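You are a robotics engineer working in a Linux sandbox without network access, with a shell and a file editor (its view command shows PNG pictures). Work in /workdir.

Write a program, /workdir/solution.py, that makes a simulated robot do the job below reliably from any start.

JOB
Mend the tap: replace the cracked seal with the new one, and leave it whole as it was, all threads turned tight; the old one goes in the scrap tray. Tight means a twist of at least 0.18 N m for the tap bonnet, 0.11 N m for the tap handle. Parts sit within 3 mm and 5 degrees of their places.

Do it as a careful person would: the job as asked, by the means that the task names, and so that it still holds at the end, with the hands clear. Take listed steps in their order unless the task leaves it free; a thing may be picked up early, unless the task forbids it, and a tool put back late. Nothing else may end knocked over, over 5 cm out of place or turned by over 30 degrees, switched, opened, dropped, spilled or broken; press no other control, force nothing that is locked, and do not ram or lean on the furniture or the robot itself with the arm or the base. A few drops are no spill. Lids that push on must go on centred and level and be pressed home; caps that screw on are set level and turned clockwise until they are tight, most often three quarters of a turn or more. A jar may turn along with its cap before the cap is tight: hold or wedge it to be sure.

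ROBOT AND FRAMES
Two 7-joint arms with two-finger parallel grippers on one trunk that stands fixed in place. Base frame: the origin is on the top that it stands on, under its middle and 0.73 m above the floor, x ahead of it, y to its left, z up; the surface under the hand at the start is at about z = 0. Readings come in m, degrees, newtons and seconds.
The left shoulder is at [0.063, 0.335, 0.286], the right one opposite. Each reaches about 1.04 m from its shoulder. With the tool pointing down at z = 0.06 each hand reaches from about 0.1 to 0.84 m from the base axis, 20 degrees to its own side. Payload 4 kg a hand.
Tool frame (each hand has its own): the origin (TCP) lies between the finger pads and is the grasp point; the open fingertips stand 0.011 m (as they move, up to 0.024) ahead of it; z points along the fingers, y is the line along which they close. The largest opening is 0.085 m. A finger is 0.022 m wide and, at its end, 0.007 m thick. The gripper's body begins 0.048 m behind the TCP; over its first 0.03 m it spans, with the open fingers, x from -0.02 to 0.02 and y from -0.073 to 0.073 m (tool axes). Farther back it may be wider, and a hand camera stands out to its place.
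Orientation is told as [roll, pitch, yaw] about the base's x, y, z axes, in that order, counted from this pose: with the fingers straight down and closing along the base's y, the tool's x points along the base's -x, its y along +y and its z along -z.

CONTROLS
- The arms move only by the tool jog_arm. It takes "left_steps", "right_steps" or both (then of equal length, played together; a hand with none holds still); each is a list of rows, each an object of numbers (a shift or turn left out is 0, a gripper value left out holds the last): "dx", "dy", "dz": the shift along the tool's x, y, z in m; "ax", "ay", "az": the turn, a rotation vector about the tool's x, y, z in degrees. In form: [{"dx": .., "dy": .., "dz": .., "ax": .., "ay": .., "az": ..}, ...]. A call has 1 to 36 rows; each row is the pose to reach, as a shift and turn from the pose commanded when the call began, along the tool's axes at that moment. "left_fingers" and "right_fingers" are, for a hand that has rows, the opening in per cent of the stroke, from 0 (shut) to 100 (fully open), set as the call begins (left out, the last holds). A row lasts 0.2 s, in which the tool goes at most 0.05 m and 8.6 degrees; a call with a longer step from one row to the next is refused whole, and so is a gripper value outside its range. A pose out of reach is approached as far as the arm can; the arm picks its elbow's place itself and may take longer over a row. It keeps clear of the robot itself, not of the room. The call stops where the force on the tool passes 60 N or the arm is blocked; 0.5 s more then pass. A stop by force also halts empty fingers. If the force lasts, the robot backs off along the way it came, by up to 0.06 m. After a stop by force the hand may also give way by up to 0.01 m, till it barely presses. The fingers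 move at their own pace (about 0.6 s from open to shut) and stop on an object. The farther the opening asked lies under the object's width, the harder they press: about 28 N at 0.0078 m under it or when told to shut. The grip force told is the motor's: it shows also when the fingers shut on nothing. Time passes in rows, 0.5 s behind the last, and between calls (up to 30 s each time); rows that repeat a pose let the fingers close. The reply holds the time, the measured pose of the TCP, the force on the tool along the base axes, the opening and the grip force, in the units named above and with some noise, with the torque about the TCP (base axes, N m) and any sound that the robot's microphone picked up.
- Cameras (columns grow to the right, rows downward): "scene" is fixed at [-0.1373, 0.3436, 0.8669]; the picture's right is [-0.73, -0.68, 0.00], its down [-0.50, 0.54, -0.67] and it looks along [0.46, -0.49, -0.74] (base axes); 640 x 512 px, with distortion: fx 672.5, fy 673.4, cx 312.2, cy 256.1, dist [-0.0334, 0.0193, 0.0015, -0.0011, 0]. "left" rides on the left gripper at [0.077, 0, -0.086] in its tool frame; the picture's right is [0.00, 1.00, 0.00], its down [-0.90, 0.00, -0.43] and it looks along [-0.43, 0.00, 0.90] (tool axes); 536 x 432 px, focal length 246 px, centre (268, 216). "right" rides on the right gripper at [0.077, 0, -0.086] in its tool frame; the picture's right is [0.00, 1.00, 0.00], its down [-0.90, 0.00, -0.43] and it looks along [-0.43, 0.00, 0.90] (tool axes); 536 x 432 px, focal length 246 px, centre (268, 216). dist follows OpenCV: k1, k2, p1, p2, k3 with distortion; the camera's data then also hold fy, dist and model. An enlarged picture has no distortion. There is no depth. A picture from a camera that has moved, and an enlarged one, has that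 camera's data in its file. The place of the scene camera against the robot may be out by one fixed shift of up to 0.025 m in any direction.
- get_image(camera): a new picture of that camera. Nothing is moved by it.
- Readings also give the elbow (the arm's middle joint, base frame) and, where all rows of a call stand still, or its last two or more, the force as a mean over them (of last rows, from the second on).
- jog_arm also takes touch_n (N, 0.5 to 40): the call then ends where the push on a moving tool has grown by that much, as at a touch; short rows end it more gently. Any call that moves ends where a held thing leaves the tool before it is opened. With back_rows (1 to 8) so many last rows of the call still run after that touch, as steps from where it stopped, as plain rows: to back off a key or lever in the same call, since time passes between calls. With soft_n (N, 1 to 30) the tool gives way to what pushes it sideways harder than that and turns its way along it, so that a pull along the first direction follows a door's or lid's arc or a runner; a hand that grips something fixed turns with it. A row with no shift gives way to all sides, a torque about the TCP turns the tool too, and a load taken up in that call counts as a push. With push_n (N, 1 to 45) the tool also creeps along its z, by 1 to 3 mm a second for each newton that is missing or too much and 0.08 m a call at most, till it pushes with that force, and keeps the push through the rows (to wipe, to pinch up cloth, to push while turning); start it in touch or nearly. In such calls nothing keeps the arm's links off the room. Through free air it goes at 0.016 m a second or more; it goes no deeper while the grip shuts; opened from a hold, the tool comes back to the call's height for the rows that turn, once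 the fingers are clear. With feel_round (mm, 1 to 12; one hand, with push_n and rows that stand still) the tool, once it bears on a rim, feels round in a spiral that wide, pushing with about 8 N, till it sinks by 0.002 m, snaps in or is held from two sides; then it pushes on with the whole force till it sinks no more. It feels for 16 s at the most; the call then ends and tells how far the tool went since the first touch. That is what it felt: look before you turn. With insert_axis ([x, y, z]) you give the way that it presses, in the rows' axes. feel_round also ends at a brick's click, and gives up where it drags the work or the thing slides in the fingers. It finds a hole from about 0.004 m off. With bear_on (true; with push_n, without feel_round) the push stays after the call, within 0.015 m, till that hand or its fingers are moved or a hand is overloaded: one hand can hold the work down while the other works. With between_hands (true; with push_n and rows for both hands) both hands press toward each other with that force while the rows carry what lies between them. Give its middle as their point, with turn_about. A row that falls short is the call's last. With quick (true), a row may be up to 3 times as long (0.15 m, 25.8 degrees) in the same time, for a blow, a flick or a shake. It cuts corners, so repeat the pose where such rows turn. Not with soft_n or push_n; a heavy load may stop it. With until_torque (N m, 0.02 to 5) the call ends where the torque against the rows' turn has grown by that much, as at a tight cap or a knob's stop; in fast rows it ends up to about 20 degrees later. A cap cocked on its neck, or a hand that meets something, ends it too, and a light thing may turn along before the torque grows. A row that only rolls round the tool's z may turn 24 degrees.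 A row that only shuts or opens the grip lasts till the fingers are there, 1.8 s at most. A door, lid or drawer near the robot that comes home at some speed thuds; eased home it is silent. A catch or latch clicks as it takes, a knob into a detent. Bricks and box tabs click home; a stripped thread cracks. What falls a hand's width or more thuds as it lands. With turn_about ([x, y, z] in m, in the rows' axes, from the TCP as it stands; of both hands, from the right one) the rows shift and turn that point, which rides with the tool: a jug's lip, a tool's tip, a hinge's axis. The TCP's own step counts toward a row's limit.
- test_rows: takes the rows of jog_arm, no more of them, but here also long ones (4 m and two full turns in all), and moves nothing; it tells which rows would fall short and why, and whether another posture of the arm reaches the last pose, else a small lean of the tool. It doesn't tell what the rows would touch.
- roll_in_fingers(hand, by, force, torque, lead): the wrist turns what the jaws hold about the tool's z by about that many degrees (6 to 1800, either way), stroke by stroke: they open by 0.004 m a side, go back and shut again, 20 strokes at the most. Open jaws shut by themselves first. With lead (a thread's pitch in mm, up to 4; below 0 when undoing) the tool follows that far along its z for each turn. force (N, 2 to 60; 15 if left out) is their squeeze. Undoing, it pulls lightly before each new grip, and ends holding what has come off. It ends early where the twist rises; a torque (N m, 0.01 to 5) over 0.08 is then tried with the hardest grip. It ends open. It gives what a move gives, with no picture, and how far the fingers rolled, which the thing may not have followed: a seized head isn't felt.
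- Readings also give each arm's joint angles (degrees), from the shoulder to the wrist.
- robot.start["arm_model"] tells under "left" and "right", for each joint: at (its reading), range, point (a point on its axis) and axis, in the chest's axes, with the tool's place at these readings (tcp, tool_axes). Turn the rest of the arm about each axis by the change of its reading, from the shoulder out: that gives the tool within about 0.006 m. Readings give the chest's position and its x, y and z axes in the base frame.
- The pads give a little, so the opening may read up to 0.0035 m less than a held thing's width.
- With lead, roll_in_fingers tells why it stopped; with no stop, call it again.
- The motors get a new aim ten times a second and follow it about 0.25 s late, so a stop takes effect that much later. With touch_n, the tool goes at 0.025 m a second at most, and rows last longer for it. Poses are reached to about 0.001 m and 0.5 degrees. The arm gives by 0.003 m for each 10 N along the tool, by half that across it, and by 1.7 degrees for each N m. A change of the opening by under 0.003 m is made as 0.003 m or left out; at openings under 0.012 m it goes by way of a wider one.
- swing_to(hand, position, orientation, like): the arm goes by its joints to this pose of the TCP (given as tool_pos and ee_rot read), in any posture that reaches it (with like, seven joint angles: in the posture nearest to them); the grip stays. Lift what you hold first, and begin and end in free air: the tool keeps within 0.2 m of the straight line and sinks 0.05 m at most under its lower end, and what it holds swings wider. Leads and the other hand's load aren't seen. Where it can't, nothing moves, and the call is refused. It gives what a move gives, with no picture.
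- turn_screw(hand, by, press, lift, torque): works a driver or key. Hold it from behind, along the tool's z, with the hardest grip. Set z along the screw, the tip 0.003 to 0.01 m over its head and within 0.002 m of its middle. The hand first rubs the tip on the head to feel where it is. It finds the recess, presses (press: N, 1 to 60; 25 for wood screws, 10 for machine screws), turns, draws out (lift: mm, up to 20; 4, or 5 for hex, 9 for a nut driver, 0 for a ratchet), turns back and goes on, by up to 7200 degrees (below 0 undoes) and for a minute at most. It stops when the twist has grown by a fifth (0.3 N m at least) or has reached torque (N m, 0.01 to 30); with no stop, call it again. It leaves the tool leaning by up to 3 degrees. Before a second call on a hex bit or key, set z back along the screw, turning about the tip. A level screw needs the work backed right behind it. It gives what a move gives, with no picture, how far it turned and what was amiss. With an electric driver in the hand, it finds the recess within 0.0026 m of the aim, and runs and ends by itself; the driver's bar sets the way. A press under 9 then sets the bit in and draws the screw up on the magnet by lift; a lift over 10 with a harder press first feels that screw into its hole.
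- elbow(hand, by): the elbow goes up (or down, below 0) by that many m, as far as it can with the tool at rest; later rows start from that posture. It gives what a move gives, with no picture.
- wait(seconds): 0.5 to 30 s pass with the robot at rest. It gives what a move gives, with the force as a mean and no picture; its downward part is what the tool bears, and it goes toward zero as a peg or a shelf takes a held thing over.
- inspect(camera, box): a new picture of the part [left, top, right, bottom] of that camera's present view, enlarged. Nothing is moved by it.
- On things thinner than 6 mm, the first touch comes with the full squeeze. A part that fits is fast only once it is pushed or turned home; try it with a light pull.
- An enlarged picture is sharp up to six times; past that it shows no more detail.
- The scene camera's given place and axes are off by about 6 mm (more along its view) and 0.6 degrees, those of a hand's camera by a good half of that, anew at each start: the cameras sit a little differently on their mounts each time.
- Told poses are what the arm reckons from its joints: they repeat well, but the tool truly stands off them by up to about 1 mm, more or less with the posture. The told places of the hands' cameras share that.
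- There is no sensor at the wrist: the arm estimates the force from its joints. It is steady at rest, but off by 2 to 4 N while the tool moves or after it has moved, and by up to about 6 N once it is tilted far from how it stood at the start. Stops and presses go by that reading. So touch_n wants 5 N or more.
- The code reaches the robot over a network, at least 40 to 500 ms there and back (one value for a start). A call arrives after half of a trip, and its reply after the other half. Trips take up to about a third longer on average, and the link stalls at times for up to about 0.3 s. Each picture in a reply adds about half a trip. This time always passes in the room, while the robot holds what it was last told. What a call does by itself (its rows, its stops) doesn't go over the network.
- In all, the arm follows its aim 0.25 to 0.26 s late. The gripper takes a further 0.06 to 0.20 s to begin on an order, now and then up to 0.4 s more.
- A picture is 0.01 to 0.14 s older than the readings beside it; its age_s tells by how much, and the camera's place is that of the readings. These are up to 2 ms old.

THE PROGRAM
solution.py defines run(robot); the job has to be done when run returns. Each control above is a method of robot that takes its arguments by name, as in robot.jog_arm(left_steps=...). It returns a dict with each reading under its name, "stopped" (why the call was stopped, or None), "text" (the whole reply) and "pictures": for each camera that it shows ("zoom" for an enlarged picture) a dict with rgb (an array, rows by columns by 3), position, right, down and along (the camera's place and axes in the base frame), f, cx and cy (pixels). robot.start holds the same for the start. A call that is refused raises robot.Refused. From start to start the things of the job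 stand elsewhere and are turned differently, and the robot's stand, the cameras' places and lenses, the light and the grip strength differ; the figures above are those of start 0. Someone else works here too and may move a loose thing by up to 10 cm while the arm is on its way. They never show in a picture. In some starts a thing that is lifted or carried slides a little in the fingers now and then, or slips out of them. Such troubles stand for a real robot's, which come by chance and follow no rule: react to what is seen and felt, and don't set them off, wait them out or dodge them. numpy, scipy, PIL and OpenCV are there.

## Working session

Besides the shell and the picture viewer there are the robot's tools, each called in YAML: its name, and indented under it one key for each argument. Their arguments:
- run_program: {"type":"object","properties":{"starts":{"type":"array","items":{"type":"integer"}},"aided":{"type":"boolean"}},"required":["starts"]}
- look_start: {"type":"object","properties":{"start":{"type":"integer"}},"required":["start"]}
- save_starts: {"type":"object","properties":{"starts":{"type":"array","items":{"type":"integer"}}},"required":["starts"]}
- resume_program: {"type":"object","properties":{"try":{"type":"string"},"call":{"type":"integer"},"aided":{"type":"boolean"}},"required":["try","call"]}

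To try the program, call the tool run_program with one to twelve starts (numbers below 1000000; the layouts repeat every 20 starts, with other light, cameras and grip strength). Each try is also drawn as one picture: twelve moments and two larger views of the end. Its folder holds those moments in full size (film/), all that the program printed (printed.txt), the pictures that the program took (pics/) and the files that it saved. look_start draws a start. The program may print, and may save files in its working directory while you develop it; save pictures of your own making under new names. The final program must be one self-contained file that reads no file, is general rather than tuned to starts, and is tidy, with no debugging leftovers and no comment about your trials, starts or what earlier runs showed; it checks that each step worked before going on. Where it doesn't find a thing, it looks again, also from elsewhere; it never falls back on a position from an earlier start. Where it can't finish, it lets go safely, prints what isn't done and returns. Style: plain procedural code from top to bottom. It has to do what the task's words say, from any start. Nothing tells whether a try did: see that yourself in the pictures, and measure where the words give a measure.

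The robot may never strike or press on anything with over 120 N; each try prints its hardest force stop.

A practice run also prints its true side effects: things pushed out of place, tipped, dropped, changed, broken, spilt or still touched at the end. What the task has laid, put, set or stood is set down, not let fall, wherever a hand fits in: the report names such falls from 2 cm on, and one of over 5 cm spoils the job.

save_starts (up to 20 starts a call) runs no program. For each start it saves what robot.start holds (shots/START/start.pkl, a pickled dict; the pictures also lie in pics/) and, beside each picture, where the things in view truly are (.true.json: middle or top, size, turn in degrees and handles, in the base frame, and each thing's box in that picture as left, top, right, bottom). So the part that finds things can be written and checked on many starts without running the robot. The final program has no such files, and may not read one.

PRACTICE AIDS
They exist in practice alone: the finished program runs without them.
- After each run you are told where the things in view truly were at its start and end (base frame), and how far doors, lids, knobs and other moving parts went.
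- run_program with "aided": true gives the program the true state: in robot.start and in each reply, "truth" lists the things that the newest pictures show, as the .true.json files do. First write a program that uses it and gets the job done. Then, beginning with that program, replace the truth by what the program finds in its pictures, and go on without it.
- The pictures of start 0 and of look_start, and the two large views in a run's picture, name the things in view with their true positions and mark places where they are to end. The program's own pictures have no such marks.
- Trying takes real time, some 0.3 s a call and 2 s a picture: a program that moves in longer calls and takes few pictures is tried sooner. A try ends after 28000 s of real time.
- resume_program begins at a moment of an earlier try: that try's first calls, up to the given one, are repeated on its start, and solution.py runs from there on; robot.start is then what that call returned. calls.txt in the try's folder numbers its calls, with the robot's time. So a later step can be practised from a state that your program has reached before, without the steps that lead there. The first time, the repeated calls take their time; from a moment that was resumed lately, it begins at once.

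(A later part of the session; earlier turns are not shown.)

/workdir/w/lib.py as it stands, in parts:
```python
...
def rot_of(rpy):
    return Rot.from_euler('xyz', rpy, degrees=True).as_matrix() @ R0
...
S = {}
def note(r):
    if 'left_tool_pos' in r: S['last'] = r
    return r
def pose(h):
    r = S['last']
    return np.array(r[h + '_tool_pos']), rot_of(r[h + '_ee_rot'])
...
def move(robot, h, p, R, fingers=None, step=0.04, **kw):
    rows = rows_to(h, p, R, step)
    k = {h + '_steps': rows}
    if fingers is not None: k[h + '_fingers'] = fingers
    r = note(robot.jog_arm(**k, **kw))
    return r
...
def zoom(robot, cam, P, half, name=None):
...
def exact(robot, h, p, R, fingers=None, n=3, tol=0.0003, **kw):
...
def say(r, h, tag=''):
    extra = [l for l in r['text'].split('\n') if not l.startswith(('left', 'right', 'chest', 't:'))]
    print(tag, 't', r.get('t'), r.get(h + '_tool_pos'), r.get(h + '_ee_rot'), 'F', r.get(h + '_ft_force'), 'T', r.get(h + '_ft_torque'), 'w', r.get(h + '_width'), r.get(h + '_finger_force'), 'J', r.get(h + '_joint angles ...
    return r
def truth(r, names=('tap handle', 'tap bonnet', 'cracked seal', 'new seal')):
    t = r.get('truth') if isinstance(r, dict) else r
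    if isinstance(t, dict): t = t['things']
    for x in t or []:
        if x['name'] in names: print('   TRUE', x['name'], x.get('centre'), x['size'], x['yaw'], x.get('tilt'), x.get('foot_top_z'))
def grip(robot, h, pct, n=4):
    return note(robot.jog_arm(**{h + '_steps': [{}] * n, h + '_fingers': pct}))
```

resume_program:
  try: "003_start0"
  call: 24
  aided: true

```text
start 0: the program ran to its end; ended at 283 s after 19 calls; force stops 0; side effects: drip handle is still touched; picture: runs/005_start0/film.png
truly, at the start (base frame, m): new seal middle [0.259, 0.038, 0.006], turned -177.0 degrees; tap bonnet middle [0.32, 0.13, 0.089], turned -90.0 degrees; tap handle middle [0.32, 0.13, 0.154], turned -90.0 degrees; drip scrap top [0.244, -0.181, 0.004], turned -76.0 degrees; leaflet middle [0.535, -0.191, 0.133], turned -84.0 degrees; handle rest middle [0.338, -0.011, 0.017], turned -69.0 degrees; scrap tray middle [0.244, -0.181, 0.013], turned -76.0 degrees
truly, at the end (base frame, m): new seal middle [0.259, 0.038, 0.006], turned -177.0 degrees; tap bonnet middle [0.32, 0.13, 0.089], turned -90.0 degrees; tap handle middle [0.32, 0.13, 0.209], turned -86.0 degrees; cracked seal middle [0.32, 0.13, 0.092], turned -90.0 degrees; drip scrap top [0.244, -0.181, 0.004], turned -76.0 degrees; handle rest middle [0.338, -0.011, 0.017], turned -69.0 degrees; scrap tray middle [0.244, -0.181, 0.013], turned -76.0 degrees; leaflet middle [0.535, -0.191, 0.133], turned -84.0 degrees
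-1.9, 0.5, -2.3] T [0.03, -0.2, -0.1] w 0.0305 22.1 J [87.6, 19.3, 64.2, 118.5, -21.0, 55.6, -58.0] | None []
   TRUE tap handle [0.32, 0.13, 0.163] [0.031, 0.031, 0.079] -86.0 0 [0.124, 0.203]
pull t 271.3 [0.3199, 0.129, 0.1897] [-0.9, -0.2, -134.3] F [-2.3, 0.2, -2.9] T [0.04, -0.46, -0.03] w 0.0305 22.7 J [87.7, 19.2, 64.3, 118.3, -20.8, 55.9, -58.2] | None []
   TRUE tap handle [0.32, 0.13, 0.164] [0.031, 0.031, 0.079] -86.0 0 [0.124, 0.203]
pull t 272.5 [0.3195, 0.129, 0.191] [-0.9, -0.2, -134.3] F [-1.5, 0.3, -2.1] T [0.13, -0.2, -0.03] w 0.0305 22.7 J [87.9, 19.1, 64.4, 118.2, -20.6, 56.1, -58.4] | None []
   TRUE tap handle [0.32, 0.13, 0.165] [0.031, 0.031, 0.079] -86.0 0 [0.125, 0.205]
pull t 273.8 [0.3197, 0.1288, 0.1921] [-0.9, -0.2, -134.3] F [-1.5, 0.2, -2.5] T [0.07, -0.16, -0.09] w 0.0305 21.7 J [88.0, 18.9, 64.5, 118.0, -20.5, 56.2, -58.5] | None []
   TRUE tap handle [0.32, 0.13, 0.166] [0.031, 0.031, 0.079] -86.0 0 [0.126, 0.205]
pull t 275.1 [0.32, 0.1289, 0.1925] [-0.9, -0.2, -134.3] F [-1.4, -0.8, -1.4] T [0.03, -0.15, -0.07] w 0.0305 22.7 J [88.1, 18.9, 64.5, 118.0, -20.4, 56.3, -58.6] | None []
   TRUE tap handle [0.32, 0.13, 0.167] [0.031, 0.031, 0.079] -86.0 0 [0.127, 0.206]
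pull t 276.3 [0.3198, 0.129, 0.194] [-0.9, -0.2, -134.3] F [-1.2, 0.5, -2.4] T [-0.06, -0.17, 0.08] w 0.0305 22.6 J [88.3, 18.7, 64.7, 117.9, -20.1, 56.5, -58.8] | None []
   TRUE tap handle [0.32, 0.13, 0.168] [0.031, 0.031, 0.079] -86.0 0 [0.128, 0.207]
pull t 277.6 [0.3196, 0.1288, 0.1946] [-0.9, -0.2, -134.3] F [-2.4, 0.5, -1.7] T [-0.12, -0.45, 0.06] w 0.0305 22.7 J [88.3, 18.6, 64.7, 117.8, -20.0, 56.6, -58.9] | None []
   TRUE tap handle [0.32, 0.13, 0.169] [0.031, 0.031, 0.079] -86.0 0 [0.129, 0.208]
pull t 278.9 [0.3197, 0.1288, 0.196] [-0.9, -0.2, -134.3] F [-1.5, 0.8, -2.8] T [-0.15, -0.18, -0.16] w 0.0305 22.1 J [88.5, 18.4, 64.8, 117.6, -19.8, 56.8, -59.2] | None []
   TRUE tap handle [0.32, 0.13, 0.17] [0.031, 0.031, 0.079] -86.0 0 [0.13, 0.21]
lift t 283.1 [0.3195, 0.1287, 0.2356] [-0.9, -0.2, -134.2] F [-1.3, 0.5, -2.2] T [-0.06, -0.16, -0.1] w 0.0305 22.3 J [93.0, 13.8, 67.5, 113.2, -14.2, 63.1, -65.0] | None []
   TRUE new seal [0.259, 0.038, 0.006] [0.021, 0.021, 0.011] -177.0 0 [0.0, 0.011]
   TRUE tap bonnet [0.32, 0.13, 0.089] [0.035, 0.035, 0.023] -90.0 0 [0.078, 0.101]
   TRUE tap handle [0.32, 0.13, 0.209] [0.031, 0.031, 0.079] -86.0 0 [0.17, 0.249]
   TRUE cracked seal [0.32, 0.13, 0.092] [0.021, 0.021, 0.011] -90.0 0 [0.086, 0.097]
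```

```bash
cd /workdir; cat runs/005*/printed.txt
```

```text
grip t 268.1 [0.3197, 0.1289, 0.1873] [-0.8, -0.2, -134.3] F [-2.3, 1.0, -0.3] T [0.0, -0.25, -0.15] w 0.0305 23.0 J [87.5, 19.5, 64.1, 118.6, -21.2, 55.4, -57.8] | None []
pull t 270.0 [0.3198, 0.129, 0.1886] [-0.8, -0.2, -134.2] F [-1.9, 0.5, -2.3] T [0.03, -0.2, -0.1] w 0.0305 22.1 J [87.6, 19.3, 64.2, 118.5, -21.0, 55.6, -58.0] | None []
   TRUE tap handle [0.32, 0.13, 0.163] [0.031, 0.031, 0.079] -86.0 0 [0.124, 0.203]
pull t 271.3 [0.3199, 0.129, 0.1897] [-0.9, -0.2, -134.3] F [-2.3, 0.2, -2.9] T [0.04, -0.46, -0.03] w 0.0305 22.7 J [87.7, 19.2, 64.3, 118.3, -20.8, 55.9, -58.2] | None []
   TRUE tap handle [0.32, 0.13, 0.164] [0.031, 0.031, 0.079] -86.0 0 [0.124, 0.203]
pull t 272.5 [0.3195, 0.129, 0.191] [-0.9, -0.2, -134.3] F [-1.5, 0.3, -2.1] T [0.13, -0.2, -0.03] w 0.0305 22.7 J [87.9, 19.1, 64.4, 118.2, -20.6, 56.1, -58.4] | None []
   TRUE tap handle [0.32, 0.13, 0.165] [0.031, 0.031, 0.079] -86.0 0 [0.125, 0.205]
pull t 273.8 [0.3197, 0.1288, 0.1921] [-0.9, -0.2, -134.3] F [-1.5, 0.2, -2.5] T [0.07, -0.16, -0.09] w 0.0305 21.7 J [88.0, 18.9, 64.5, 118.0, -20.5, 56.2, -58.5] | None []
   TRUE tap handle [0.32, 0.13, 0.166] [0.031, 0.031, 0.079] -86.0 0 [0.126, 0.205]
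pull t 275.1 [0.32, 0.1289, 0.1925] [-0.9, -0.2, -134.3] F [-1.4, -0.8, -1.4] T [0.03, -0.15, -0.07] w 0.0305 22.7 J [88.1, 18.9, 64.5, 118.0, -20.4, 56.3, -58.6] | None []
   TRUE tap handle [0.32, 0.13, 0.167] [0.031, 0.031, 0.079] -86.0 0 [0.127, 0.206]
pull t 276.3 [0.3198, 0.129, 0.194] [-0.9, -0.2, -134.3] F [-1.2, 0.5, -2.4] T [-0.06, -0.17, 0.08] w 0.0305 22.6 J [88.3, 18.7, 64.7, 117.9, -20.1, 56.5, -58.8] | None []
   TRUE tap handle [0.32, 0.13, 0.168] [0.031, 0.031, 0.079] -86.0 0 [0.128, 0.207]
pull t 277.6 [0.3196, 0.1288, 0.1946] [-0.9, -0.2, -134.3] F [-2.4, 0.5, -1.7] T [-0.12, -0.45, 0.06] w 0.0305 22.7 J [88.3, 18.6, 64.7, 117.8, -20.0, 56.6, -58.9] | None []
   TRUE tap handle [0.32, 0.13, 0.169] [0.031, 0.031, 0.079] -86.0 0 [0.129, 0.208]
pull t 278.9 [0.3197, 0.1288, 0.196] [-0.9, -0.2, -134.3] F [-1.5, 0.8, -2.8] T [-0.15, -0.18, -0.16] w 0.0305 22.1 J [88.5, 18.4, 64.8, 117.6, -19.8, 56.8, -59.2] | None []
   TRUE tap handle [0.32, 0.13, 0.17] [0.031, 0.031, 0.079] -86.0 0 [0.13, 0.21]
lift t 283.1 [0.3195, 0.1287, 0.2356] [-0.9, -0.2, -134.2] F [-1.3, 0.5, -2.2] T [-0.06, -0.16, -0.1] w 0.0305 22.3 J [93.0, 13.8, 67.5, 113.2, -14.2, 63.1, -65.0] | None []
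   TRUE new seal [0.259, 0.038, 0.006] [0.021, 0.021, 0.011] -177.0 0 [0.0, 0.011]
   TRUE tap bonnet [0.32, 0.13, 0.089] [0.035, 0.035, 0.023] -90.0 0 [0.078, 0.101]
   TRUE tap handle [0.32, 0.13, 0.209] [0.031, 0.031, 0.079] -86.0 0 [0.17, 0.249]
   TRUE cracked seal [0.32, 0.13, 0.092] [0.021, 0.021, 0.011] -90.0 0 [0.086, 0.097]
```

```bash
cd /workdir; cat > w/e5.py <<'EOF'
def spin(robot,h,deg,dz=0,step=24,**kw):
    n=int(np.ceil(abs(deg)/step))
    return note(robot.jog_arm(**{h+'_steps':[{'az':deg*(i+1)/n,'dz':dz*(i+1)/n} for i in range(n)]},**kw))
def run(robot):
    note(robot.start); h='left'
    T=np.array([0.32,0.13,0])
    move(robot, 'right', [0.30,-0.30,0.40], rot_of([0,0,0]))
    say(move(robot, h, T+[0,0,0.23], rot_of([0,0,0]), fingers=55),h)
    for d in [{},{},{'dx':0.0003},{'dx':0.0003},{'dx':0.0003},{'dx':-0.0009},{'dz':-0.01},{'dz':0.01},{'dy':0.01},{'dy':-0.01},{},{}]:
        say(note(robot.jog_arm(left_steps=[d,d,d])),h,str(d))
    r=robot.test_rows(left_steps=[{'az':-90},{'az':-170},{'az':-300},{'az':-400}]); print(r)
    r=robot.test_rows(left_steps=[{'dx':0.1},{'dx':0.2},{'dx':0.3}]); print(r['text'])
    say(exact(robot, h, T+[0,0,0.178], rot_of([0,0,0])),h)
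    for i in range(13):
        say(grip(robot,h,25,1),h,'grip')
        r=say(spin(robot,h,-180,dz=-0.000625,until_torque=0.4 if i else 0.6),h,'turn')
        if r['stopped']: break
        say(grip(robot,h,45,1),h,'open')
        say(spin(robot,h,180),h,'back')
    truth(robot.get_image(camera='left'))
    p,R=pose(h)
    say(move(robot,h,p+[0,0,0.03],R,step=0.005,touch_n=8),h,'lift')
    zoom(robot,h,T+[0,0,0.13],70,'c'); truth(S['truth'])
EOF
cat w/lib.py w/e5.py > solution.py
```

```text
(no output)
```

run_program:
  starts: [0]
  aided: true

```text
start 0: the program ran to its end; ended at 133 s after 75 calls; force stops 0; side effects: none; picture: runs/006_start0/film.png
truly, at the start (base frame, m): new seal middle [0.259, 0.038, 0.006], turned -177.0 degrees; tap bonnet middle [0.32, 0.13, 0.089], turned -90.0 degrees; tap handle middle [0.32, 0.13, 0.154], turned -90.0 degrees; drip scrap top [0.244, -0.181, 0.004], turned -76.0 degrees; leaflet middle [0.535, -0.191, 0.133], turned -84.0 degrees; handle rest middle [0.338, -0.011, 0.017], turned -69.0 degrees; scrap tray middle [0.244, -0.181, 0.013], turned -76.0 degrees
truly, at the end (base frame, m): new seal middle [0.259, 0.038, 0.006], turned -177.0 degrees; tap bonnet middle [0.32, 0.13, 0.089], turned -90.0 degrees; tap handle middle [0.32, 0.13, 0.161], turned 98.0 degrees; drip scrap top [0.244, -0.181, 0.004], turned -76.0 degrees; handle rest middle [0.338, -0.011, 0.017], turned -69.0 degrees; scrap tray middle [0.244, -0.181, 0.013], turned -76.0 degrees; leaflet middle [0.535, -0.191, 0.133], turned -84.0 degrees
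, 0.1846] [0.3, 0.2, 179.6] F [0.8, -0.5, -1.7] T [-0.07, -0.32, -0.2] w 0.0305 27.4 J [97.6, 37.7, 92.6, 120.0, -41.5, 68.1, 14.1] | None []
open t 110.5 [0.32, 0.1295, 0.1845] [0.0, -0.2, 179.6] F [-2.6, 1.3, -1.0] T [-0.19, -0.38, -0.23] w 0.0384 0.0 J [97.6, 38.0, 92.4, 119.7, -41.3, 68.6, 13.8] | None []
back t 113.4 [0.3198, 0.1296, 0.1844] [-0.3, 0.2, -0.4] F [-1.9, 0.9, -1.4] T [-0.08, -0.08, -0.19] w 0.0384 0.0 J [4.1, 16.4, -40.4, 117.2, 13.1, 50.9, 128.7] | None []
grip t 114.5 [0.3199, 0.1292, 0.1844] [-0.4, 0.2, -0.3] F [-1.6, -1.1, -0.8] T [0.03, 0.02, -0.04] w 0.0305 22.6 J [4.2, 16.4, -40.2, 117.1, 13.0, 50.9, 128.7] | None []
turn t 117.4 [0.3204, 0.1293, 0.185] [0.0, -0.1, 179.9] F [0.7, 0.9, -1.2] T [0.05, -0.16, -0.28] w 0.0305 22.3 J [97.7, 37.9, 92.5, 119.7, -41.3, 68.5, 13.5] | None []
open t 118.9 [0.3204, 0.1297, 0.185] [0.0, -0.1, 179.8] F [-0.5, 0.0, -1.1] T [0.14, -0.06, -0.19] w 0.0384 0.1 J [97.6, 37.8, 92.4, 119.7, -41.2, 68.5, 13.6] | None []
back t 121.8 [0.3203, 0.13, 0.1846] [-0.3, 0.2, -0.4] F [-1.2, 0.1, -1.8] T [0.0, -0.12, -0.03] w 0.0384 0.0 J [4.5, 16.3, -39.7, 117.1, 12.9, 51.0, 129.1] | None []
grip t 122.7 [0.3196, 0.1292, 0.1848] [-0.3, 0.3, -0.3] F [-0.7, 0.7, -3.1] T [-0.15, -0.07, 0.04] w 0.0305 27.1 J [4.8, 16.3, -39.6, 117.1, 12.8, 51.0, 128.9] | None []
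turn t 126.3 [0.3203, 0.1299, 0.1859] [0.0, 0.1, -180.0] F [0.7, 2.3, -1.8] T [0.15, -0.31, -0.3] w 0.0305 27.9 J [98.0, 37.9, 92.9, 119.8, -41.2, 68.5, 13.4] | None []
open t 127.7 [0.3203, 0.13, 0.1858] [0.1, 0.0, 179.8] F [-2.3, 0.5, -1.6] T [-0.02, -0.23, -0.17] w 0.0381 0.0 J [97.8, 37.6, 92.6, 119.8, -41.2, 68.4, 13.6] | None []
back t 130.6 [0.3197, 0.1294, 0.185] [-0.3, 0.2, -0.6] F [-1.8, -0.4, -0.5] T [0.27, -0.13, -0.24] w 0.0381 0.0 J [4.4, 16.3, -40.0, 117.1, 12.9, 51.0, 129.1] | None []
   TRUE new seal [0.259, 0.038, 0.006] [0.021, 0.021, 0.011] -177.0 0 [0.0, 0.011]
   TRUE tap bonnet [0.32, 0.13, 0.089] [0.035, 0.035, 0.023] -90.0 0 [0.078, 0.101]
   TRUE tap handle [0.32, 0.13, 0.161] [0.031, 0.031, 0.079] 98.0 0 [0.122, 0.201]
lift t 132.5 [0.3199, 0.1296, 0.2157] [-0.3, 0.2, -0.3] F [-2.7, -0.3, -0.6] T [0.15, -0.29, -0.28] w 0.0384 0.1 J [2.4, 13.1, -41.2, 113.8, 9.9, 56.7, 132.0] | None []
   TRUE new seal [0.259, 0.038, 0.006] [0.021, 0.021, 0.011] -177.0 0 [0.0, 0.011]
   TRUE tap bonnet [0.32, 0.13, 0.089] [0.035, 0.035, 0.023] -90.0 0 [0.078, 0.101]
   TRUE tap handle [0.32, 0.13, 0.161] [0.031, 0.031, 0.079] 98.0 0 [0.122, 0.201]
```

```bash
cd /workdir; cat runs/006*/printed.txt | cut -c1-700
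```

```text
 t 3.5 [0.3198, 0.1304, 0.2299] [0.1, -0.2, -0.2] F [-0.7, -0.4, -0.8] T [0.01, -0.11, 0.0] w 0.0473 0.0 J [32.1, 8.2, -6.2, 113.1, 1.3, 58.7, 141.4] | None []
{} t 4.7 [0.3199, 0.1305, 0.2303] [0.0, -0.3, -0.2] F [-0.9, 0.1, -1.2] T [0.02, -0.11, 0.01] w 0.0473 0.0 J [32.0, 8.0, -6.1, 113.2, 1.2, 58.6, 141.5] | None []
{} t 5.9 [0.3199, 0.1305, 0.2302] [0.0, -0.3, -0.2] F [-1.0, 0.2, -1.2] T [0.02, -0.11, 0.01] w 0.0473 0.2 J [32.0, 8.0, -6.1, 113.2, 1.2, 58.6, 141.5] | None []
{'dx': 0.0003} t 7.0 [0.3199, 0.1305, 0.2302] [0.0, -0.3, -0.2] F [-0.6, 0.2, -1.4] T [0.02, -0.06, 0.0] w 0.0473 0.1 J [32.0, 8.0, -6.1, 113.2, 1.2, 58.6, 141.5] | None []
{'dx': 0.0003} t 8.2 [0.3199, 0.1305, 0.2302] [0.0, -0.3, -0.2] F [-0.9, 0.0, -1.2] T [0.04, -0.1, 0.0] w 0.0473 0.0 J [32.0, 8.0, -6.1, 113.2, 1.2, 58.6, 141.5] | None []
{'dx': 0.0003} t 9.4 [0.319, 0.1298, 0.2303] [0.0, -0.3, -0.2] F [-0.3, 0.1, -0.4] T [0.05, 0.0, -0.12] w 0.0473 0.1 J [32.1, 8.0, -6.2, 113.2, 1.2, 58.6, 141.3] | None []
{'dx': -0.0009} t 10.5 [0.3197, 0.1306, 0.2303] [0.0, -0.3, -0.2] F [-1.1, 0.6, -1.8] T [-0.1, -0.13, -0.22] w 0.0473 0.1 J [32.0, 8.1, -6.1, 113.2, 1.2, 58.6, 141.5] | None []
{'dz': -0.01} t 11.7 [0.3203, 0.1298, 0.24] [0.0, -0.3, -0.2] F [-1.8, -0.6, -0.6] T [0.08, -0.24, -0.1] w 0.0473 0.0 J [31.9, 7.4, -6.2, 111.9, 1.1, 60.5, 141.6] | None []
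{'dz': 0.01} t 12.9 [0.3198, 0.1304, 0.2298] [0.0, -0.2, -0.2] F [-0.9, -0.5, -0.8] T [0.2, -0.05, -0.02] w 0.0473 0.0 J [31.9, 8.1, -6.3, 113.2, 1.2, 58.5, 141.5] | None []
{'dy': 0.01} t 14.0 [0.3201, 0.1397, 0.2298] [0.0, -0.3, -0.2] F [-1.7, -0.8, -1.3] T [0.05, -0.01, -0.08] w 0.0473 0.0 J [30.8, 7.4, -5.9, 114.0, 1.0, 58.3, 143.0] | None []
{'dy': -0.01} t 15.2 [0.3197, 0.1298, 0.2299] [0.0, -0.3, -0.2] F [-1.1, 0.4, -0.7] T [-0.07, -0.17, -0.07] w 0.0473 0.1 J [31.8, 8.2, -6.5, 113.2, 1.2, 58.5, 141.3] | None []
{} t 16.4 [0.3198, 0.1299, 0.23] [0.0, -0.3, -0.2] F [-1.1, 0.7, -1.1] T [-0.11, -0.16, -0.08] w 0.0473 0.0 J [31.8, 8.1, -6.5, 113.2, 1.2, 58.5, 141.3] | None []
{} t 17.5 [0.3198, 0.1299, 0.2299] [0.0, -0.3, -0.2] F [-1.1, 0.5, -0.9] T [-0.08, -0.15, -0.07] w 0.0473 0.0 J [31.8, 8.1, -6.5, 113.2, 1.2, 58.5, 141.3] | None []
{'stopped': None, 'text': 'every row is in reach', 'every row is in reach': '', 'truth': [{'name': 'new seal', 'centre': [0.259, 0.038, 0.006], 'size': [0.021, 0.021, 0.011], 'yaw': -177.0, 'tilt': 0, 'foot_top_z': [0.0, 0.011]}, {'name': 'tap bonnet', 'centre': [0.32, 0.13, 0.089], 'size': [0.035, 0.035, 0.023], 'yaw': -90.0, 'tilt': 0, 'foot_top_z': [0.078, 0.101]}, {'name': 'tap handle', 'centre': [0.32, 0.13, 0.154], 'size': [0.031, 0.031, 0.079], 'yaw': -90.0, 'tilt': 0, 'foot_top_z': [0.114, 0.193]}, {'name': 'drip scrap', 'top': [0.244, -0.181, 0.004], 'size': [0.124, 0.094], 'yaw': -76.0}, {'name': 'handle rest', 'centre': [0.338, -0.011, 0.017], 'size': [0.08, 0.07, 0.033], 'yaw': -
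every row is in reach
  err [-0.6 -0.2  0.3] 0.51
  err [0.3 0.4 0. ] 0.28
  err [0.2 0.4 0. ] 0.37
 t 20.9 [0.3195, 0.1297, 0.1777] [0.2, 0.0, -0.4] F [-2.5, -0.3, -0.8] T [0.13, -0.24, -0.15] w 0.0473 0.0 J [31.8, 13.1, -6.9, 118.6, 2.3, 48.6, 140.3] | None []
grip t 21.9 [0.3196, 0.1293, 0.1779] [-0.2, 0.3, -0.4] F [-1.4, -1.4, -0.8] T [-0.05, -0.04, -0.19] w 0.0305 22.5 J [31.3, 13.1, -7.0, 118.5, 1.6, 48.7, 141.2] | None []
turn t 24.8 [0.3208, 0.1301, 0.1785] [0.4, 0.0, 179.8] F [-0.1, 2.2, -0.2] T [0.02, -0.32, -0.21] w 0.0305 22.6 J [96.1, 47.4, 100.1, 120.5, -48.5, 76.7, 23.4] | None []
open t 25.8 [0.3203, 0.1293, 0.1786] [0.0, -0.4, 180.0] F [-1.1, -0.5, -0.1] T [-0.02, -0.11, -0.22] w 0.0384 0.1 J [96.1, 47.6, 99.9, 120.1, -48.3, 77.1, 22.8] | None []
back t 28.6 [0.3205, 0.13, 0.1787] [0.0, -0.2, -0.4] F [-2.5, -0.1, -1.2] T [0.04, -0.4, -0.09] w 0.0384 0.1 J [12.6, 15.2, -30.0, 118.0, 10.1, 49.1, 132.0] | None []
grip t 29.8 [0.3195, 0.1292, 0.1787] [-0.2, -0.1, -0.3] F [-3.3, -2.4, -1.0] T [-0.04, -0.23, -0.12] w 0.0305 27.3 J [12.7, 15.1, -29.9, 118.1, 9.8, 49.0, 132.1] | None []
turn t 32.8 [0.3212, 0.13, 0.1789] [0.3, 0.1, 179.9] F [-1.0, -1.6, -1.0] T [-0.03, -0.72, -0.07] w 0.0305 27.4 J [97.1, 37.9, 91.6, 120.5, -42.1, 67.2, 14.2] | None []
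open t 33.7 [0.3196, 0.1301, 0.1791] [-0.1, -0.2, 179.9] F [-0.8, 0.5, 0.0] T [-0.1, -0.12, 0.0] w 0.0384 0.0 J [97.1, 38.2, 91.5, 120.3, -41.8, 67.7, 13.9] | None []
back t 36.6 [0.3206, 0.1296, 0.1788] [-0.2, 0.0, -0.3] F [-3.0, -0.1, -1.4] T [0.08, -0.34, -0.17] w 0.0384 0.0 J [3.4, 17.4, -41.9, 117.7, 15.0, 49.9, 126.7] | None []
grip t 37.5 [0.3204, 0.1292, 0.1787] [-0.3, 0.0, -0.3] F [-0.9, -2.6, -0.1] T [0.12, -0.25, -0.19] w 0.0305 22.0 J [3.5, 17.4, -41.7, 117.7, 14.9, 49.9, 126.7] | None []
turn t 40.4 [0.3203, 0.13, 0.1792] [0.4, -0.1, -180.0] F [-0.2, 0.4, -2.0] T [-0.14, 0.03, -0.1] w 0.0305 22.3 J [97.0, 37.8, 91.6, 120.5, -42.1, 67.4, 14.1] | None []
open t 41.4 [0.3202, 0.13, 0.1792] [0.4, -0.1, 180.0] F [-1.0, -0.5, -1.1] T [0.12, 0.14, -0.1] w 0.0384 0.1 J [97.0, 37.8, 91.5, 120.5, -42.0, 67.4, 14.1] | None []
back t 44.3 [0.3203, 0.1298, 0.1795] [0.0, -0.2, -0.4] F [-1.6, 0.1, -0.8] T [0.07, -0.01, -0.08] w 0.0384 0.0 J [3.5, 17.3, -41.9, 117.7, 15.1, 50.1, 126.6] | None []
grip t 45.2 [0.3204, 0.1291, 0.1796] [-0.1, -0.1, -0.3] F [-2.0, -2.5, -0.7] T [0.11, -0.33, -0.05] w 0.0305 22.1 J [3.6, 17.3, -41.7, 117.6, 14.9, 50.1, 126.6] | None []
turn t 48.7 [0.3202, 0.1301, 0.1803] [0.4, -0.1, 179.5] F [-0.9, -0.3, -1.3] T [-0.05, -0.34, -0.28] w 0.0305 22.5 J [97.0, 37.8, 91.7, 120.4, -41.9, 67.7, 14.5] | None []
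open t 50.2 [0.3202, 0.1301, 0.1803] [0.3, -0.1, 179.5] F [-2.0, 0.4, -1.8] T [0.17, -0.24, -0.26] w 0.0384 0.0 J [97.0, 37.8, 91.7, 120.4, -41.9, 67.6, 14.5] | None []
back t 53.0 [0.3205, 0.13, 0.1804] [-0.1, 0.0, -0.4] F [-1.4, -0.1, -0.7] T [0.08, -0.17, 0.04] w 0.0384 0.0 J [3.5, 17.2, -41.6, 117.6, 14.7, 50.2, 127.1] | None []
grip t 54.7 [0.3205, 0.129, 0.1803] [-0.2, 0.0, -0.3] F [0.3, -3.0, -1.3] T [0.13, 0.04, -0.1] w 0.0305 27.5 J [3.6, 17.2, -41.5, 117.6, 14.6, 50.1, 127.1] | None []
turn t 57.6 [0.3202, 0.1301, 0.181] [0.3, 0.2, 179.7] F [-0.5, -0.9, -1.3] T [-0.02, -0.21, -0.09] w 0.0305 27.4 J [97.5, 37.9, 92.1, 120.5, -41.9, 67.5, 14.3] | None []
open t 58.5 [0.3203, 0.1302, 0.181] [-0.1, -0.2, 179.7] F [-1.5, 0.3, -1.2] T [0.06, -0.05, 0.02] w 0.0384 0.0 J [97.1, 38.1, 91.7, 120.1, -41.7, 67.9, 14.0] | None []
back t 61.4 [0.3201, 0.1296, 0.1812] [-0.2, 0.1, -0.3] F [-1.7, 0.3, -1.6] T [-0.07, -0.06, -0.26] w 0.0384 0.0 J [3.6, 17.0, -41.4, 117.4, 14.3, 50.4, 127.4] | None []
grip t 62.4 [0.3203, 0.1292, 0.1804] [-0.3, 0.1, -0.3] F [-2.0, -1.2, -1.3] T [-0.1, -0.08, -0.1] w 0.0305 22.0 J [3.7, 17.1, -41.3, 117.5, 14.3, 50.2, 127.3] | None []
turn t 65.2 [0.3202, 0.1298, 0.181] [0.4, 0.0, 179.7] F [1.7, -0.7, -1.3] T [-0.01, 0.03, -0.23] w 0.0305 22.3 J [97.3, 37.6, 91.8, 120.4, -41.8, 67.5, 14.2] | None []
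open t 66.4 [0.3203, 0.1298, 0.1809] [0.0, -0.3, 179.7] F [-0.4, -0.4, -2.1] T [0.1, -0.01, -0.14] w 0.0384 0.1 J [96.9, 37.9, 91.5, 120.0, -41.6, 68.0, 13.9] | None []
back t 69.4 [0.3202, 0.1295, 0.1809] [-0.1, -0.1, -0.3] F [-0.8, 1.0, -0.5] T [-0.03, -0.03, -0.2] w 0.0384 0.0 J [4.0, 17.0, -41.1, 117.5, 14.4, 50.3, 127.2] | None []
grip t 71.1 [0.3204, 0.1291, 0.1814] [-0.1, -0.1, -0.4] F [1.2, -0.9, -0.5] T [-0.33, -0.04, -0.22] w 0.0305 27.1 J [4.0, 17.0, -41.1, 117.4, 14.4, 50.3, 127.3] | None []
turn t 73.9 [0.3201, 0.1301, 0.1819] [0.4, 0.0, 179.7] F [-0.1, -1.1, -2.0] T [0.03, -0.24, -0.27] w 0.0305 27.3 J [97.4, 37.7, 92.1, 120.4, -41.8, 67.7, 14.2] | None []
open t 74.9 [0.3203, 0.1301, 0.1818] [0.0, -0.3, 179.7] F [0.3, 1.3, -2.4] T [-0.05, 0.01, -0.02] w 0.0384 0.0 J [97.1, 38.0, 91.7, 119.9, -41.5, 68.2, 13.9] | None []
back t 77.8 [0.3204, 0.1291, 0.1821] [-0.1, -0.1, -0.4] F [-0.7, 0.6, -1.7] T [-0.01, 0.15, -0.2] w 0.0384 0.1 J [4.0, 16.9, -41.0, 117.3, 14.3, 50.6, 127.5] | None []
grip t 79.3 [0.3196, 0.1292, 0.1823] [-0.2, 0.0, -0.4] F [-1.3, -2.4, -1.9] T [-0.1, -0.15, -0.23] w 0.0305 22.2 J [4.1, 16.7, -41.0, 117.5, 14.0, 50.4, 127.5] | None []
turn t 82.2 [0.3211, 0.1301, 0.1826] [0.5, 0.0, 180.0] F [2.1, -1.7, -0.6] T [-0.09, -0.12, -0.16] w 0.0305 22.7 J [97.2, 37.7, 92.1, 120.2, -41.8, 67.9, 14.1] | None []
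open t 83.7 [0.3199, 0.1293, 0.1826] [0.1, -0.4, 180.0] F [-2.8, -1.1, -1.7] T [0.02, -0.44, -0.12] w 0.0384 0.1 J [97.2, 38.0, 91.9, 119.8, -41.5, 68.4, 13.6] | None []
back t 86.6 [0.3202, 0.1295, 0.1827] [-0.2, 0.1, -0.4] F [-0.5, 1.5, -2.0] T [0.07, 0.03, -0.11] w 0.0384 0.0 J [3.9, 16.8, -40.9, 117.3, 13.8, 50.6, 128.0] | None []
grip t 88.2 [0.3203, 0.129, 0.1827] [-0.3, 0.1, -0.3] F [1.1, -2.9, -1.3] T [0.17, 0.15, 0.13] w 0.0305 27.8 J [4.0, 16.7, -40.8, 117.3, 13.7, 50.6, 128.0] | None []
turn t 92.9 [0.3204, 0.1298, 0.1831] [0.3, 0.0, 179.8] F [-0.8, 0.5, -0.8] T [0.07, -0.47, 0.06] w 0.0305 27.2 J [97.6, 37.6, 92.3, 120.2, -41.6, 67.9, 13.9] | None []
open t 94.0 [0.3199, 0.1295, 0.183] [-0.1, -0.3, 179.7] F [-1.2, 0.3, -0.5] T [0.05, -0.02, -0.05] w 0.0384 0.0 J [97.3, 37.9, 92.0, 119.8, -41.3, 68.3, 13.7] | None []
back t 96.9 [0.3199, 0.1304, 0.1832] [0.0, 0.0, -0.4] F [-1.0, 0.5, -1.1] T [0.14, -0.14, -0.17] w 0.0384 0.1 J [4.0, 16.6, -40.9, 117.3, 14.0, 50.7, 127.7] | None []
grip t 97.9 [0.3202, 0.1292, 0.1835] [-0.1, 0.0, -0.4] F [-0.9, -2.5, 0.3] T [0.32, 0.01, -0.12] w 0.0305 23.1 J [4.2, 16.6, -40.7, 117.2, 13.9, 50.7, 127.8] | None []
turn t 100.8 [0.3205, 0.13, 0.184] [0.4, 0.1, 179.7] F [-0.1, 0.1, -1.7] T [-0.07, -0.22, -0.06] w 0.0305 22.9 J [97.6, 37.6, 92.4, 120.1, -41.6, 68.0, 14.0] | None []
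open t 102.2 [0.3199, 0.1293, 0.1837] [0.0, -0.3, 179.7] F [-1.5, 0.2, -1.7] T [0.04, -0.15, -0.11] w 0.0384 0.1 J [97.4, 37.9, 92.2, 119.7, -41.3, 68.5, 13.7] | None []
back t 105.1 [0.3201, 0.1301, 0.184] [0.0, -0.2, -0.3] F [-0.2, 1.0, -1.4] T [-0.16, 0.07, -0.02] w 0.0384 0.2 J [4.4, 16.4, -40.4, 117.3, 13.8, 50.7, 127.9] | None []
grip t 106.6 [0.3194, 0.129, 0.1841] [-0.4, 0.1, -0.3] F [-3.0, -1.2, 0.7] T [-0.11, 0.02, -0.25] w 0.0305 27.6 J [4.2, 16.4, -40.4, 117.3, 13.2, 50.7, 128.4] | None []
turn t 109.5 [0.3212, 0.13, 0.1846] [0.3, 0.2, 179.6] F [0.8, -0.5, -1.7] T [-0.07, -0.32, -0.2] w 0.0305 27.4 J [97.6, 37.7, 92.6, 120.0, -41.5, 68.1, 14.1] | None []
open t 110.5 [0.32, 0.1295, 0.1845] [0.0, -0.2, 179.6] F [-2.6, 1.3, -1.0] T [-0.19, -0.38, -0.23] w 0.0384 0.0 J [97.6, 38.0, 92.4, 119.7, -41.3, 68.6, 13.8] | None []
back t 113.4 [0.3198, 0.1296, 0.1844] [-0.3, 0.2, -0.4] F [-1.9, 0.9, -1.4] T [-0.08, -0.08, -0.19] w 0.0384 0.0 J [4.1, 16.4, -40.4, 117.2, 13.1, 50.9, 128.7] | None []
grip t 114.5 [0.3199, 0.1292, 0.1844] [-0.4, 0.2, -0.3] F [-1.6, -1.1, -0.8] T [0.03, 0.02, -0.04] w 0.0305 22.6 J [4.2, 16.4, -40.2, 117.1, 13.0, 50.9, 128.7] | None []
turn t 117.4 [0.3204, 0.1293, 0.185] [0.0, -0.1, 179.9] F [0.7, 0.9, -1.2] T [0.05, -0.16, -0.28] w 0.0305 22.3 J [97.7, 37.9, 92.5, 119.7, -41.3, 68.5, 13.5] | None []
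open t 118.9 [0.3204, 0.1297, 0.185] [0.0, -0.1, 179.8] F [-0.5, 0.0, -1.1] T [0.14, -0.06, -0.19] w 0.0384 0.1 J [97.6, 37.8, 92.4, 119.7, -41.2, 68.5, 13.6] | None []
back t 121.8 [0.3203, 0.13, 0.1846] [-0.3, 0.2, -0.4] F [-1.2, 0.1, -1.8] T [0.0, -0.12, -0.03] w 0.0384 0.0 J [4.5, 16.3, -39.7, 117.1, 12.9, 51.0, 129.1] | None []
grip t 122.7 [0.3196, 0.1292, 0.1848] [-0.3, 0.3, -0.3] F [-0.7, 0.7, -3.1] T [-0.15, -0.07, 0.04] w 0.0305 27.1 J [4.8, 16.3, -39.6, 117.1, 12.8, 51.0, 128.9] | None []
turn t 126.3 [0.3203, 0.1299, 0.1859] [0.0, 0.1, -180.0] F [0.7, 2.3, -1.8] T [0.15, -0.31, -0.3] w 0.0305 27.9 J [98.0, 37.9, 92.9, 119.8, -41.2, 68.5, 13.4] | None []
open t 127.7 [0.3203, 0.13, 0.1858] [0.1, 0.0, 179.8] F [-2.3, 0.5, -1.6] T [-0.02, -0.23, -0.17] w 0.0381 0.0 J [97.8, 37.6, 92.6, 119.8, -41.2, 68.4, 13.6] | None []
back t 130.6 [0.3197, 0.1294, 0.185] [-0.3, 0.2, -0.6] F [-1.8, -0.4, -0.5] T [0.27, -0.13, -0.24] w 0.0381 0.0 J [4.4, 16.3, -40.0, 117.1, 12.9, 51.0, 129.1] | None []
   TRUE new seal [0.259, 0.038, 0.006] [0.021, 0.021, 0.011] -177.0 0 [0.0, 0.011]
   TRUE tap bonnet [0.32, 0.13, 0.089] [0.035, 0.035, 0.023] -90.0 0 [0.078, 0.101]
   TRUE tap handle [0.32, 0.13, 0.161] [0.031, 0.031, 0.079] 98.0 0 [0.122, 0.201]
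lift t 132.5 [0.3199, 0.1296, 0.2157] [-0.3, 0.2, -0.3] F [-2.7, -0.3, -0.6] T [0.15, -0.29, -0.28] w 0.0384 0.1 J [2.4, 13.1, -41.2, 113.8, 9.9, 56.7, 132.0] | None []
   TRUE new seal [0.259, 0.038, 0.006] [0.021, 0.021, 0.011] -177.0 0 [0.0, 0.011]
   TRUE tap bonnet [0.32, 0.13, 0.089] [0.035, 0.035, 0.023] -90.0 0 [0.078, 0.101]
   TRUE tap handle [0.32, 0.13, 0.161] [0.031, 0.031, 0.079] 98.0 0 [0.122, 0.201]
```

```bash
cd /workdir; cat > w/lib.py <<'EOF'
import numpy as np, cv2, pickle
from scipy.spatial.transform import Rotation as Rot
from PIL import Image

R0 = np.diag([-1.0, 1.0, -1.0])
def rot_of(rpy):
    return Rot.from_euler('xyz', rpy, degrees=True).as_matrix() @ R0
def down(yaw): return rot_of([0,0,yaw])
S = {}
def pose(h):
    r = S['last']
    return np.array(r[h + '_tool_pos']), rot_of(r[h + '_ee_rot'])
def begin(robot):
    S['robot']=robot
    S['last']=robot.start if 'left_tool_pos' in robot.start else robot.wait(seconds=0.5)
    for h in ('left','right'): S[h]=pose(h)
def jog(h, poses, fingers=None, free=True, **kw):
    p0,Ra=S[h]; rows=[]
    prev=np.zeros(3)
    for q in poses:
        p,R=q[:2]
        a=Rot.from_matrix(Ra.T@R).as_rotvec(degrees=True) if len(q)==2 else np.array([0,0,q[2]])
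        rows.append(dict(zip(['dx','dy','dz','ax','ay','az'], map(float, np.r_[Ra.T@(p-p0), a]))))
    k={h+'_steps':rows}
    if fingers is not None: k[h+'_fingers']=float(np.clip(fingers/0.085*100,0,100))
    r=S['last']=S['robot'].jog_arm(**k,**kw)
    pm,Rm=pose(h); p,R=poses[-1][:2]
    e=Rot.from_matrix(R.T@Rm).as_rotvec()
    if r['stopped'] or 'push_n' in kw or 'soft_n' in kw or np.linalg.norm(pm-p)>0.004 or np.linalg.norm(e)>0.03: S[h]=(pm,Rm)
    elif free: S[h]=(p+0.25*(pm-p), R@Rot.from_rotvec(0.25*e).as_matrix())
    else: S[h]=(p,R)
    return r
def move(h,p,R=None,fingers=None,step=0.04,hold=0,**kw):
    p0,Ra=S[h]; p=np.array(p,float)
    if R is None: R=Ra
    a=Rot.from_matrix(Ra.T@R).as_rotvec()
    n=int(max(1,np.ceil(np.linalg.norm(p-p0)/step),np.ceil(np.degrees(np.linalg.norm(a))/8)))
    n=min(n,36-hold)
    return jog(h,[(p0+(p-p0)*(i+1)/n,Ra@Rot.from_rotvec(a*(i+1)/n).as_matrix()) for i in range(n)]+[(p,R)]*hold,fingers,**kw)
def spin(h,deg,up=0,step=24,fingers=None,**kw):
    p0,Ra=S[h]; n=int(np.ceil(abs(deg)/step))
    return jog(h,[(p0+Ra@np.array([0,0,-up*(i+1)/n]),Ra@Rot.from_euler('z',deg*(i+1)/n,degrees=True).as_matrix(),deg*(i+1)/n) for i in range(n)],fingers,**kw)
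def grip(h,w,n=1,**kw):
    return jog(h,[S[h]]*n,w,free=False,**kw)
def keep(name, pic):
    pickle.dump(pic, open(name + '.pkl', 'wb'))
    Image.fromarray(pic['rgb']).save(name + '.png')
def project(pic, P):
    d = np.asarray(P) - pic['position']
    z = d @ pic['along']
    return np.stack([pic['cx'] + pic['f'] * (d @ pic['right']) / z, pic['cy'] + pic['f'] * (d @ pic['down']) / z], -1)
def zoom(cam, P, half, name=None):
    p, R = pose(cam)
    c = p + R @ np.array([0.077, 0, -0.086])
    fake = dict(position=c, right=R @ np.array([0, 1., 0]), down=R @ np.array([-0.902, 0, -0.432]), along=R @ np.array([-0.432, 0, 0.902]), f=245.5, cx=268, cy=216)
    u, v = project(fake, P)
    hw, hh = half * 536 / 432, half
    u = np.clip(u, hw, 536 - hw); v = np.clip(v, hh, 432 - hh)
    r = S['robot'].inspect(camera=cam, box=[int(u - hw), int(v - hh), int(u + hw), int(v + hh)])
    z = r['pictures']['zoom']
    z['tool'] = pose(cam); z['truth']=S['truth'] = r.get('truth'); z['width']=S['last'][cam+'_width']
    if name: keep(name, z)
    return z
def shot(cam,name=None):
    r=S['robot'].get_image(camera=cam); z=r['pictures'][cam]
    if cam!='scene': z['tool'] = pose(cam); z['width']=S['last'][cam+'_width']
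    z['truth']=S['truth'] = r.get('truth')
    if name: keep(name, z)
    return z
def say(r, h, tag=''):
    extra = [l for l in r['text'].split('\n') if not l.startswith(('left', 'right', 'chest', 't:','stopped'))]
    print(tag, 't', r.get('t'), r.get(h + '_tool_pos'), r.get(h + '_ee_rot'), 'F', r.get(h + '_ft_force'), 'Tz', r.get(h + '_ft_torque')[2], 'w', r.get(h + '_width'), r.get(h + '_finger_force'), '|', r['stopped'] or '', extra or '')
    return r
def truth(*names):
    t = S['robot'].get_image(camera='left').get('truth') if not names or names[0]!='last' else S['truth']
    for x in t or []:
        if x['name'] in (names or ('tap handle', 'tap bonnet', 'cracked seal', 'new seal')): print('   TRUE', x['name'], x.get('centre'), x['yaw'], x.get('tilt'), x.get('foot_top_z'))
def up(h,d,**kw): return move(h,S[h][0]+[0,0,d],**kw)
EOF
cat > w/e6.py <<'EOF'
def run(robot):
    begin(robot); h='left'
    T=np.array([0.32,0.13,0]); P=np.array([0.338,-0.011,0])
    say(move(h,T+[0,0,0.186],down(0)),h)
    say(grip(h,0.02),h,'grip')
    say(up(h,0.04,step=0.005,touch_n=8),h,'lift')
    zoom(h,T+[0,0,0.14],70,'held0'); truth('last','tap handle')
    say(move(h,P+[0,0,0.23],down(0)),h)
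    say(move(h,P+[0,0,0.12],down(0)),h)
    zoom(h,P+[0,0,0.04],50,'peg0'); truth('last','tap handle')
    say(up(h,-0.05,step=0.003,touch_n=6),h,'down')
    zoom(h,P+[0,0,0.04],50,'peg1'); truth('last','tap handle')
    say(grip(h,0.045),h,'open')
    say(move(h,P+[0,0,0.20],down(0)),h)
    truth()
    for y in (0,90,180):
        say(move(h,T+[0,0,0.17],down(y)),h)
        zoom(h,T+[0,0,0.11],45,'stud%d'%y)
    move(h,T+[0,0,0.17],down(90));move(h,T+[0,0,0.17],down(0))
    say(move(h,T+[0,0,0.105],down(0),fingers=0.048),h)
    zoom(h,T+[0,0,0.10],60,'bon0')
    for i in range(14):
        grip(h,0.025)
        if i==0: zoom(h,T+[0,0,0.10],60,'bon1')
        r=say(spin(h,-180,up=0.00075,until_torque=0.5,free=False),h,'turn')
        truth('tap bonnet')
        z0=S[h][0].copy()
        r=up(h,0.003,step=0.001,free=False,hold=2); say(r,h,'pull')
        if r['left_ft_force'][2]>-6: break
        move(h,z0,free=False)
        grip(h,0.046); spin(h,180)
    say(up(h,0.05,step=0.005,touch_n=8),h,'lift')
    zoom(h,T+[0,0,0.12],70,'held1'); truth()
EOF
cat w/lib.py w/e6.py > solution.py; tail -5 runs/006*/calls.txt
```

```text
71 127.7 s jog_arm
72 130.6 s jog_arm
73 130.7 s get_image
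74 132.5 s jog_arm
75 132.5 s inspect
```

resume_program:
  try: "006_start0"
  call: 72
  aided: true

```text
start 0: the program ran to its end; ended at 177 s after 37 calls; force stops 0; side effects: drip bonnet is still touched; picture: runs/007_start0/film.png
truly, at the start (base frame, m): new seal middle [0.259, 0.038, 0.006], turned -177.0 degrees; tap bonnet middle [0.32, 0.13, 0.089], turned -90.0 degrees; tap handle middle [0.32, 0.13, 0.154], turned -90.0 degrees; drip scrap top [0.244, -0.181, 0.004], turned -76.0 degrees; leaflet middle [0.535, -0.191, 0.133], turned -84.0 degrees; handle rest middle [0.338, -0.011, 0.017], turned -69.0 degrees; scrap tray middle [0.244, -0.181, 0.013], turned -76.0 degrees
truly, at the end (base frame, m): new seal middle [0.259, 0.038, 0.006], turned -177.0 degrees; tap bonnet middle [0.32, 0.13, 0.091], turned -91.0 degrees; tap handle middle [0.338, -0.009, 0.06], turned 98.0 degrees; cracked seal middle [0.32, 0.13, 0.092], turned -90.0 degrees; drip scrap top [0.244, -0.181, 0.004], turned -76.0 degrees; handle rest middle [0.338, -0.01, 0.017], turned -70.0 degrees; scrap tray middle [0.244, -0.181, 0.013], turned -76.0 degrees; leaflet middle [0.535, -0.191, 0.133], turned -84.0 degrees
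, 1.6, -2.8] Tz -0.27 w 0.0305 25.2 |  
   TRUE tap handle [0.32, 0.13, 0.201] 99.0 1 [0.161, 0.241]
 t 136.7 [0.338, -0.0118, 0.2291] [0.1, 0.0, 0.1] F [-2.8, 0.6, -1.6] Tz -0.36 w 0.0305 25.2 |  
 t 137.8 [0.3376, -0.0103, 0.1198] [0.0, 0.0, 0.1] F [-1.4, -1.6, -1.3] Tz -0.07 w 0.0305 25.0 |  
   TRUE tap handle [0.338, -0.009, 0.094] 98.0 1 [0.055, 0.134]
down t 141.5 [0.3384, -0.0098, 0.0851] [0.1, 0.1, 0.1] F [-1.9, -1.1, -0.7] Tz -0.1 w 0.0305 25.2 | stopped in row 14 (left hand): the force on the tool changed by as much as was asked; the commanded pose now lies on the row's line, as far along as the tool got 
   TRUE tap handle [0.338, -0.009, 0.06] 98.0 1 [0.02, 0.099]
open t 142.7 [0.3384, -0.0098, 0.085] [0.1, 0.1, 0.1] F [-1.6, -1.1, -1.1] Tz -0.09 w 0.0451 0.1 |  
 t 143.9 [0.3375, -0.0113, 0.2008] [0.0, -0.1, 0.2] F [-1.7, -1.2, -2.1] Tz -0.15 w 0.0451 0.0 |  
   TRUE new seal [0.259, 0.038, 0.006] -177.0 0 [0.0, 0.011]
   TRUE tap bonnet [0.32, 0.13, 0.089] -90.0 0 [0.078, 0.101]
   TRUE tap handle [0.338, -0.009, 0.06] 98.0 0 [0.02, 0.099]
 t 145.3 [0.3195, 0.1297, 0.1699] [-0.1, -0.1, 0.0] F [-2.1, 0.2, -1.8] Tz -0.12 w 0.0451 0.0 |  
 t 148.5 [0.32, 0.1298, 0.1698] [-0.2, -0.1, 90.0] F [-0.4, 1.2, -1.8] Tz -0.33 w 0.0451 0.1 |  
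 t 151.7 [0.3192, 0.13, 0.1701] [0.1, 0.2, -180.0] F [-1.7, -0.3, -1.9] Tz -0.08 w 0.0451 0.1 |  
 t 158.9 [0.3197, 0.1304, 0.1047] [0.2, 0.0, 0.0] F [-2.4, -0.3, 0.1] Tz -0.06 w 0.0484 0.1 |  
turn t 163.5 [0.321, 0.13, 0.1058] [0.2, 0.0, 179.9] F [-0.7, -1.7, -1.0] Tz -0.08 w 0.0347 24.8 |  
   TRUE tap bonnet [0.32, 0.13, 0.09] 90.0 0 [0.078, 0.102]
pull t 165.3 [0.321, 0.1299, 0.1059] [-0.1, 0.0, 179.9] F [1.9, -3.4, -7.6] Tz -0.04 w 0.0347 25.4 |  
turn t 173.8 [0.3198, 0.13, 0.107] [0.1, -0.1, 180.0] F [-3.6, -1.7, 0.3] Tz -0.06 w 0.0347 25.3 |  
   TRUE tap bonnet [0.32, 0.13, 0.091] -91.0 0 [0.079, 0.102]
pull t 175.6 [0.3198, 0.13, 0.107] [0.1, -0.2, 180.0] F [-2.9, -3.0, -5.6] Tz -0.05 w 0.0347 25.2 |  
lift t 176.6 [0.3198, 0.13, 0.1071] [0.0, -0.1, 180.0] F [-2.4, -1.4, 0.0] Tz -0.02 w 0.0347 24.9 | stopped in row 2 (left hand): the force on the tool changed by as much as was asked; the commanded pose now lies on the row's line, as far along as the tool got 
   TRUE new seal [0.259, 0.038, 0.006] -177.0 0 [0.0, 0.011]
   TRUE tap bonnet [0.32, 0.13, 0.091] -91.0 0 [0.079, 0.102]
   TRUE tap handle [0.338, -0.009, 0.06] 98.0 0 [0.02, 0.099]
   TRUE cracked seal [0.32, 0.13, 0.092] -90.0 0 [0.086, 0.097]
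```

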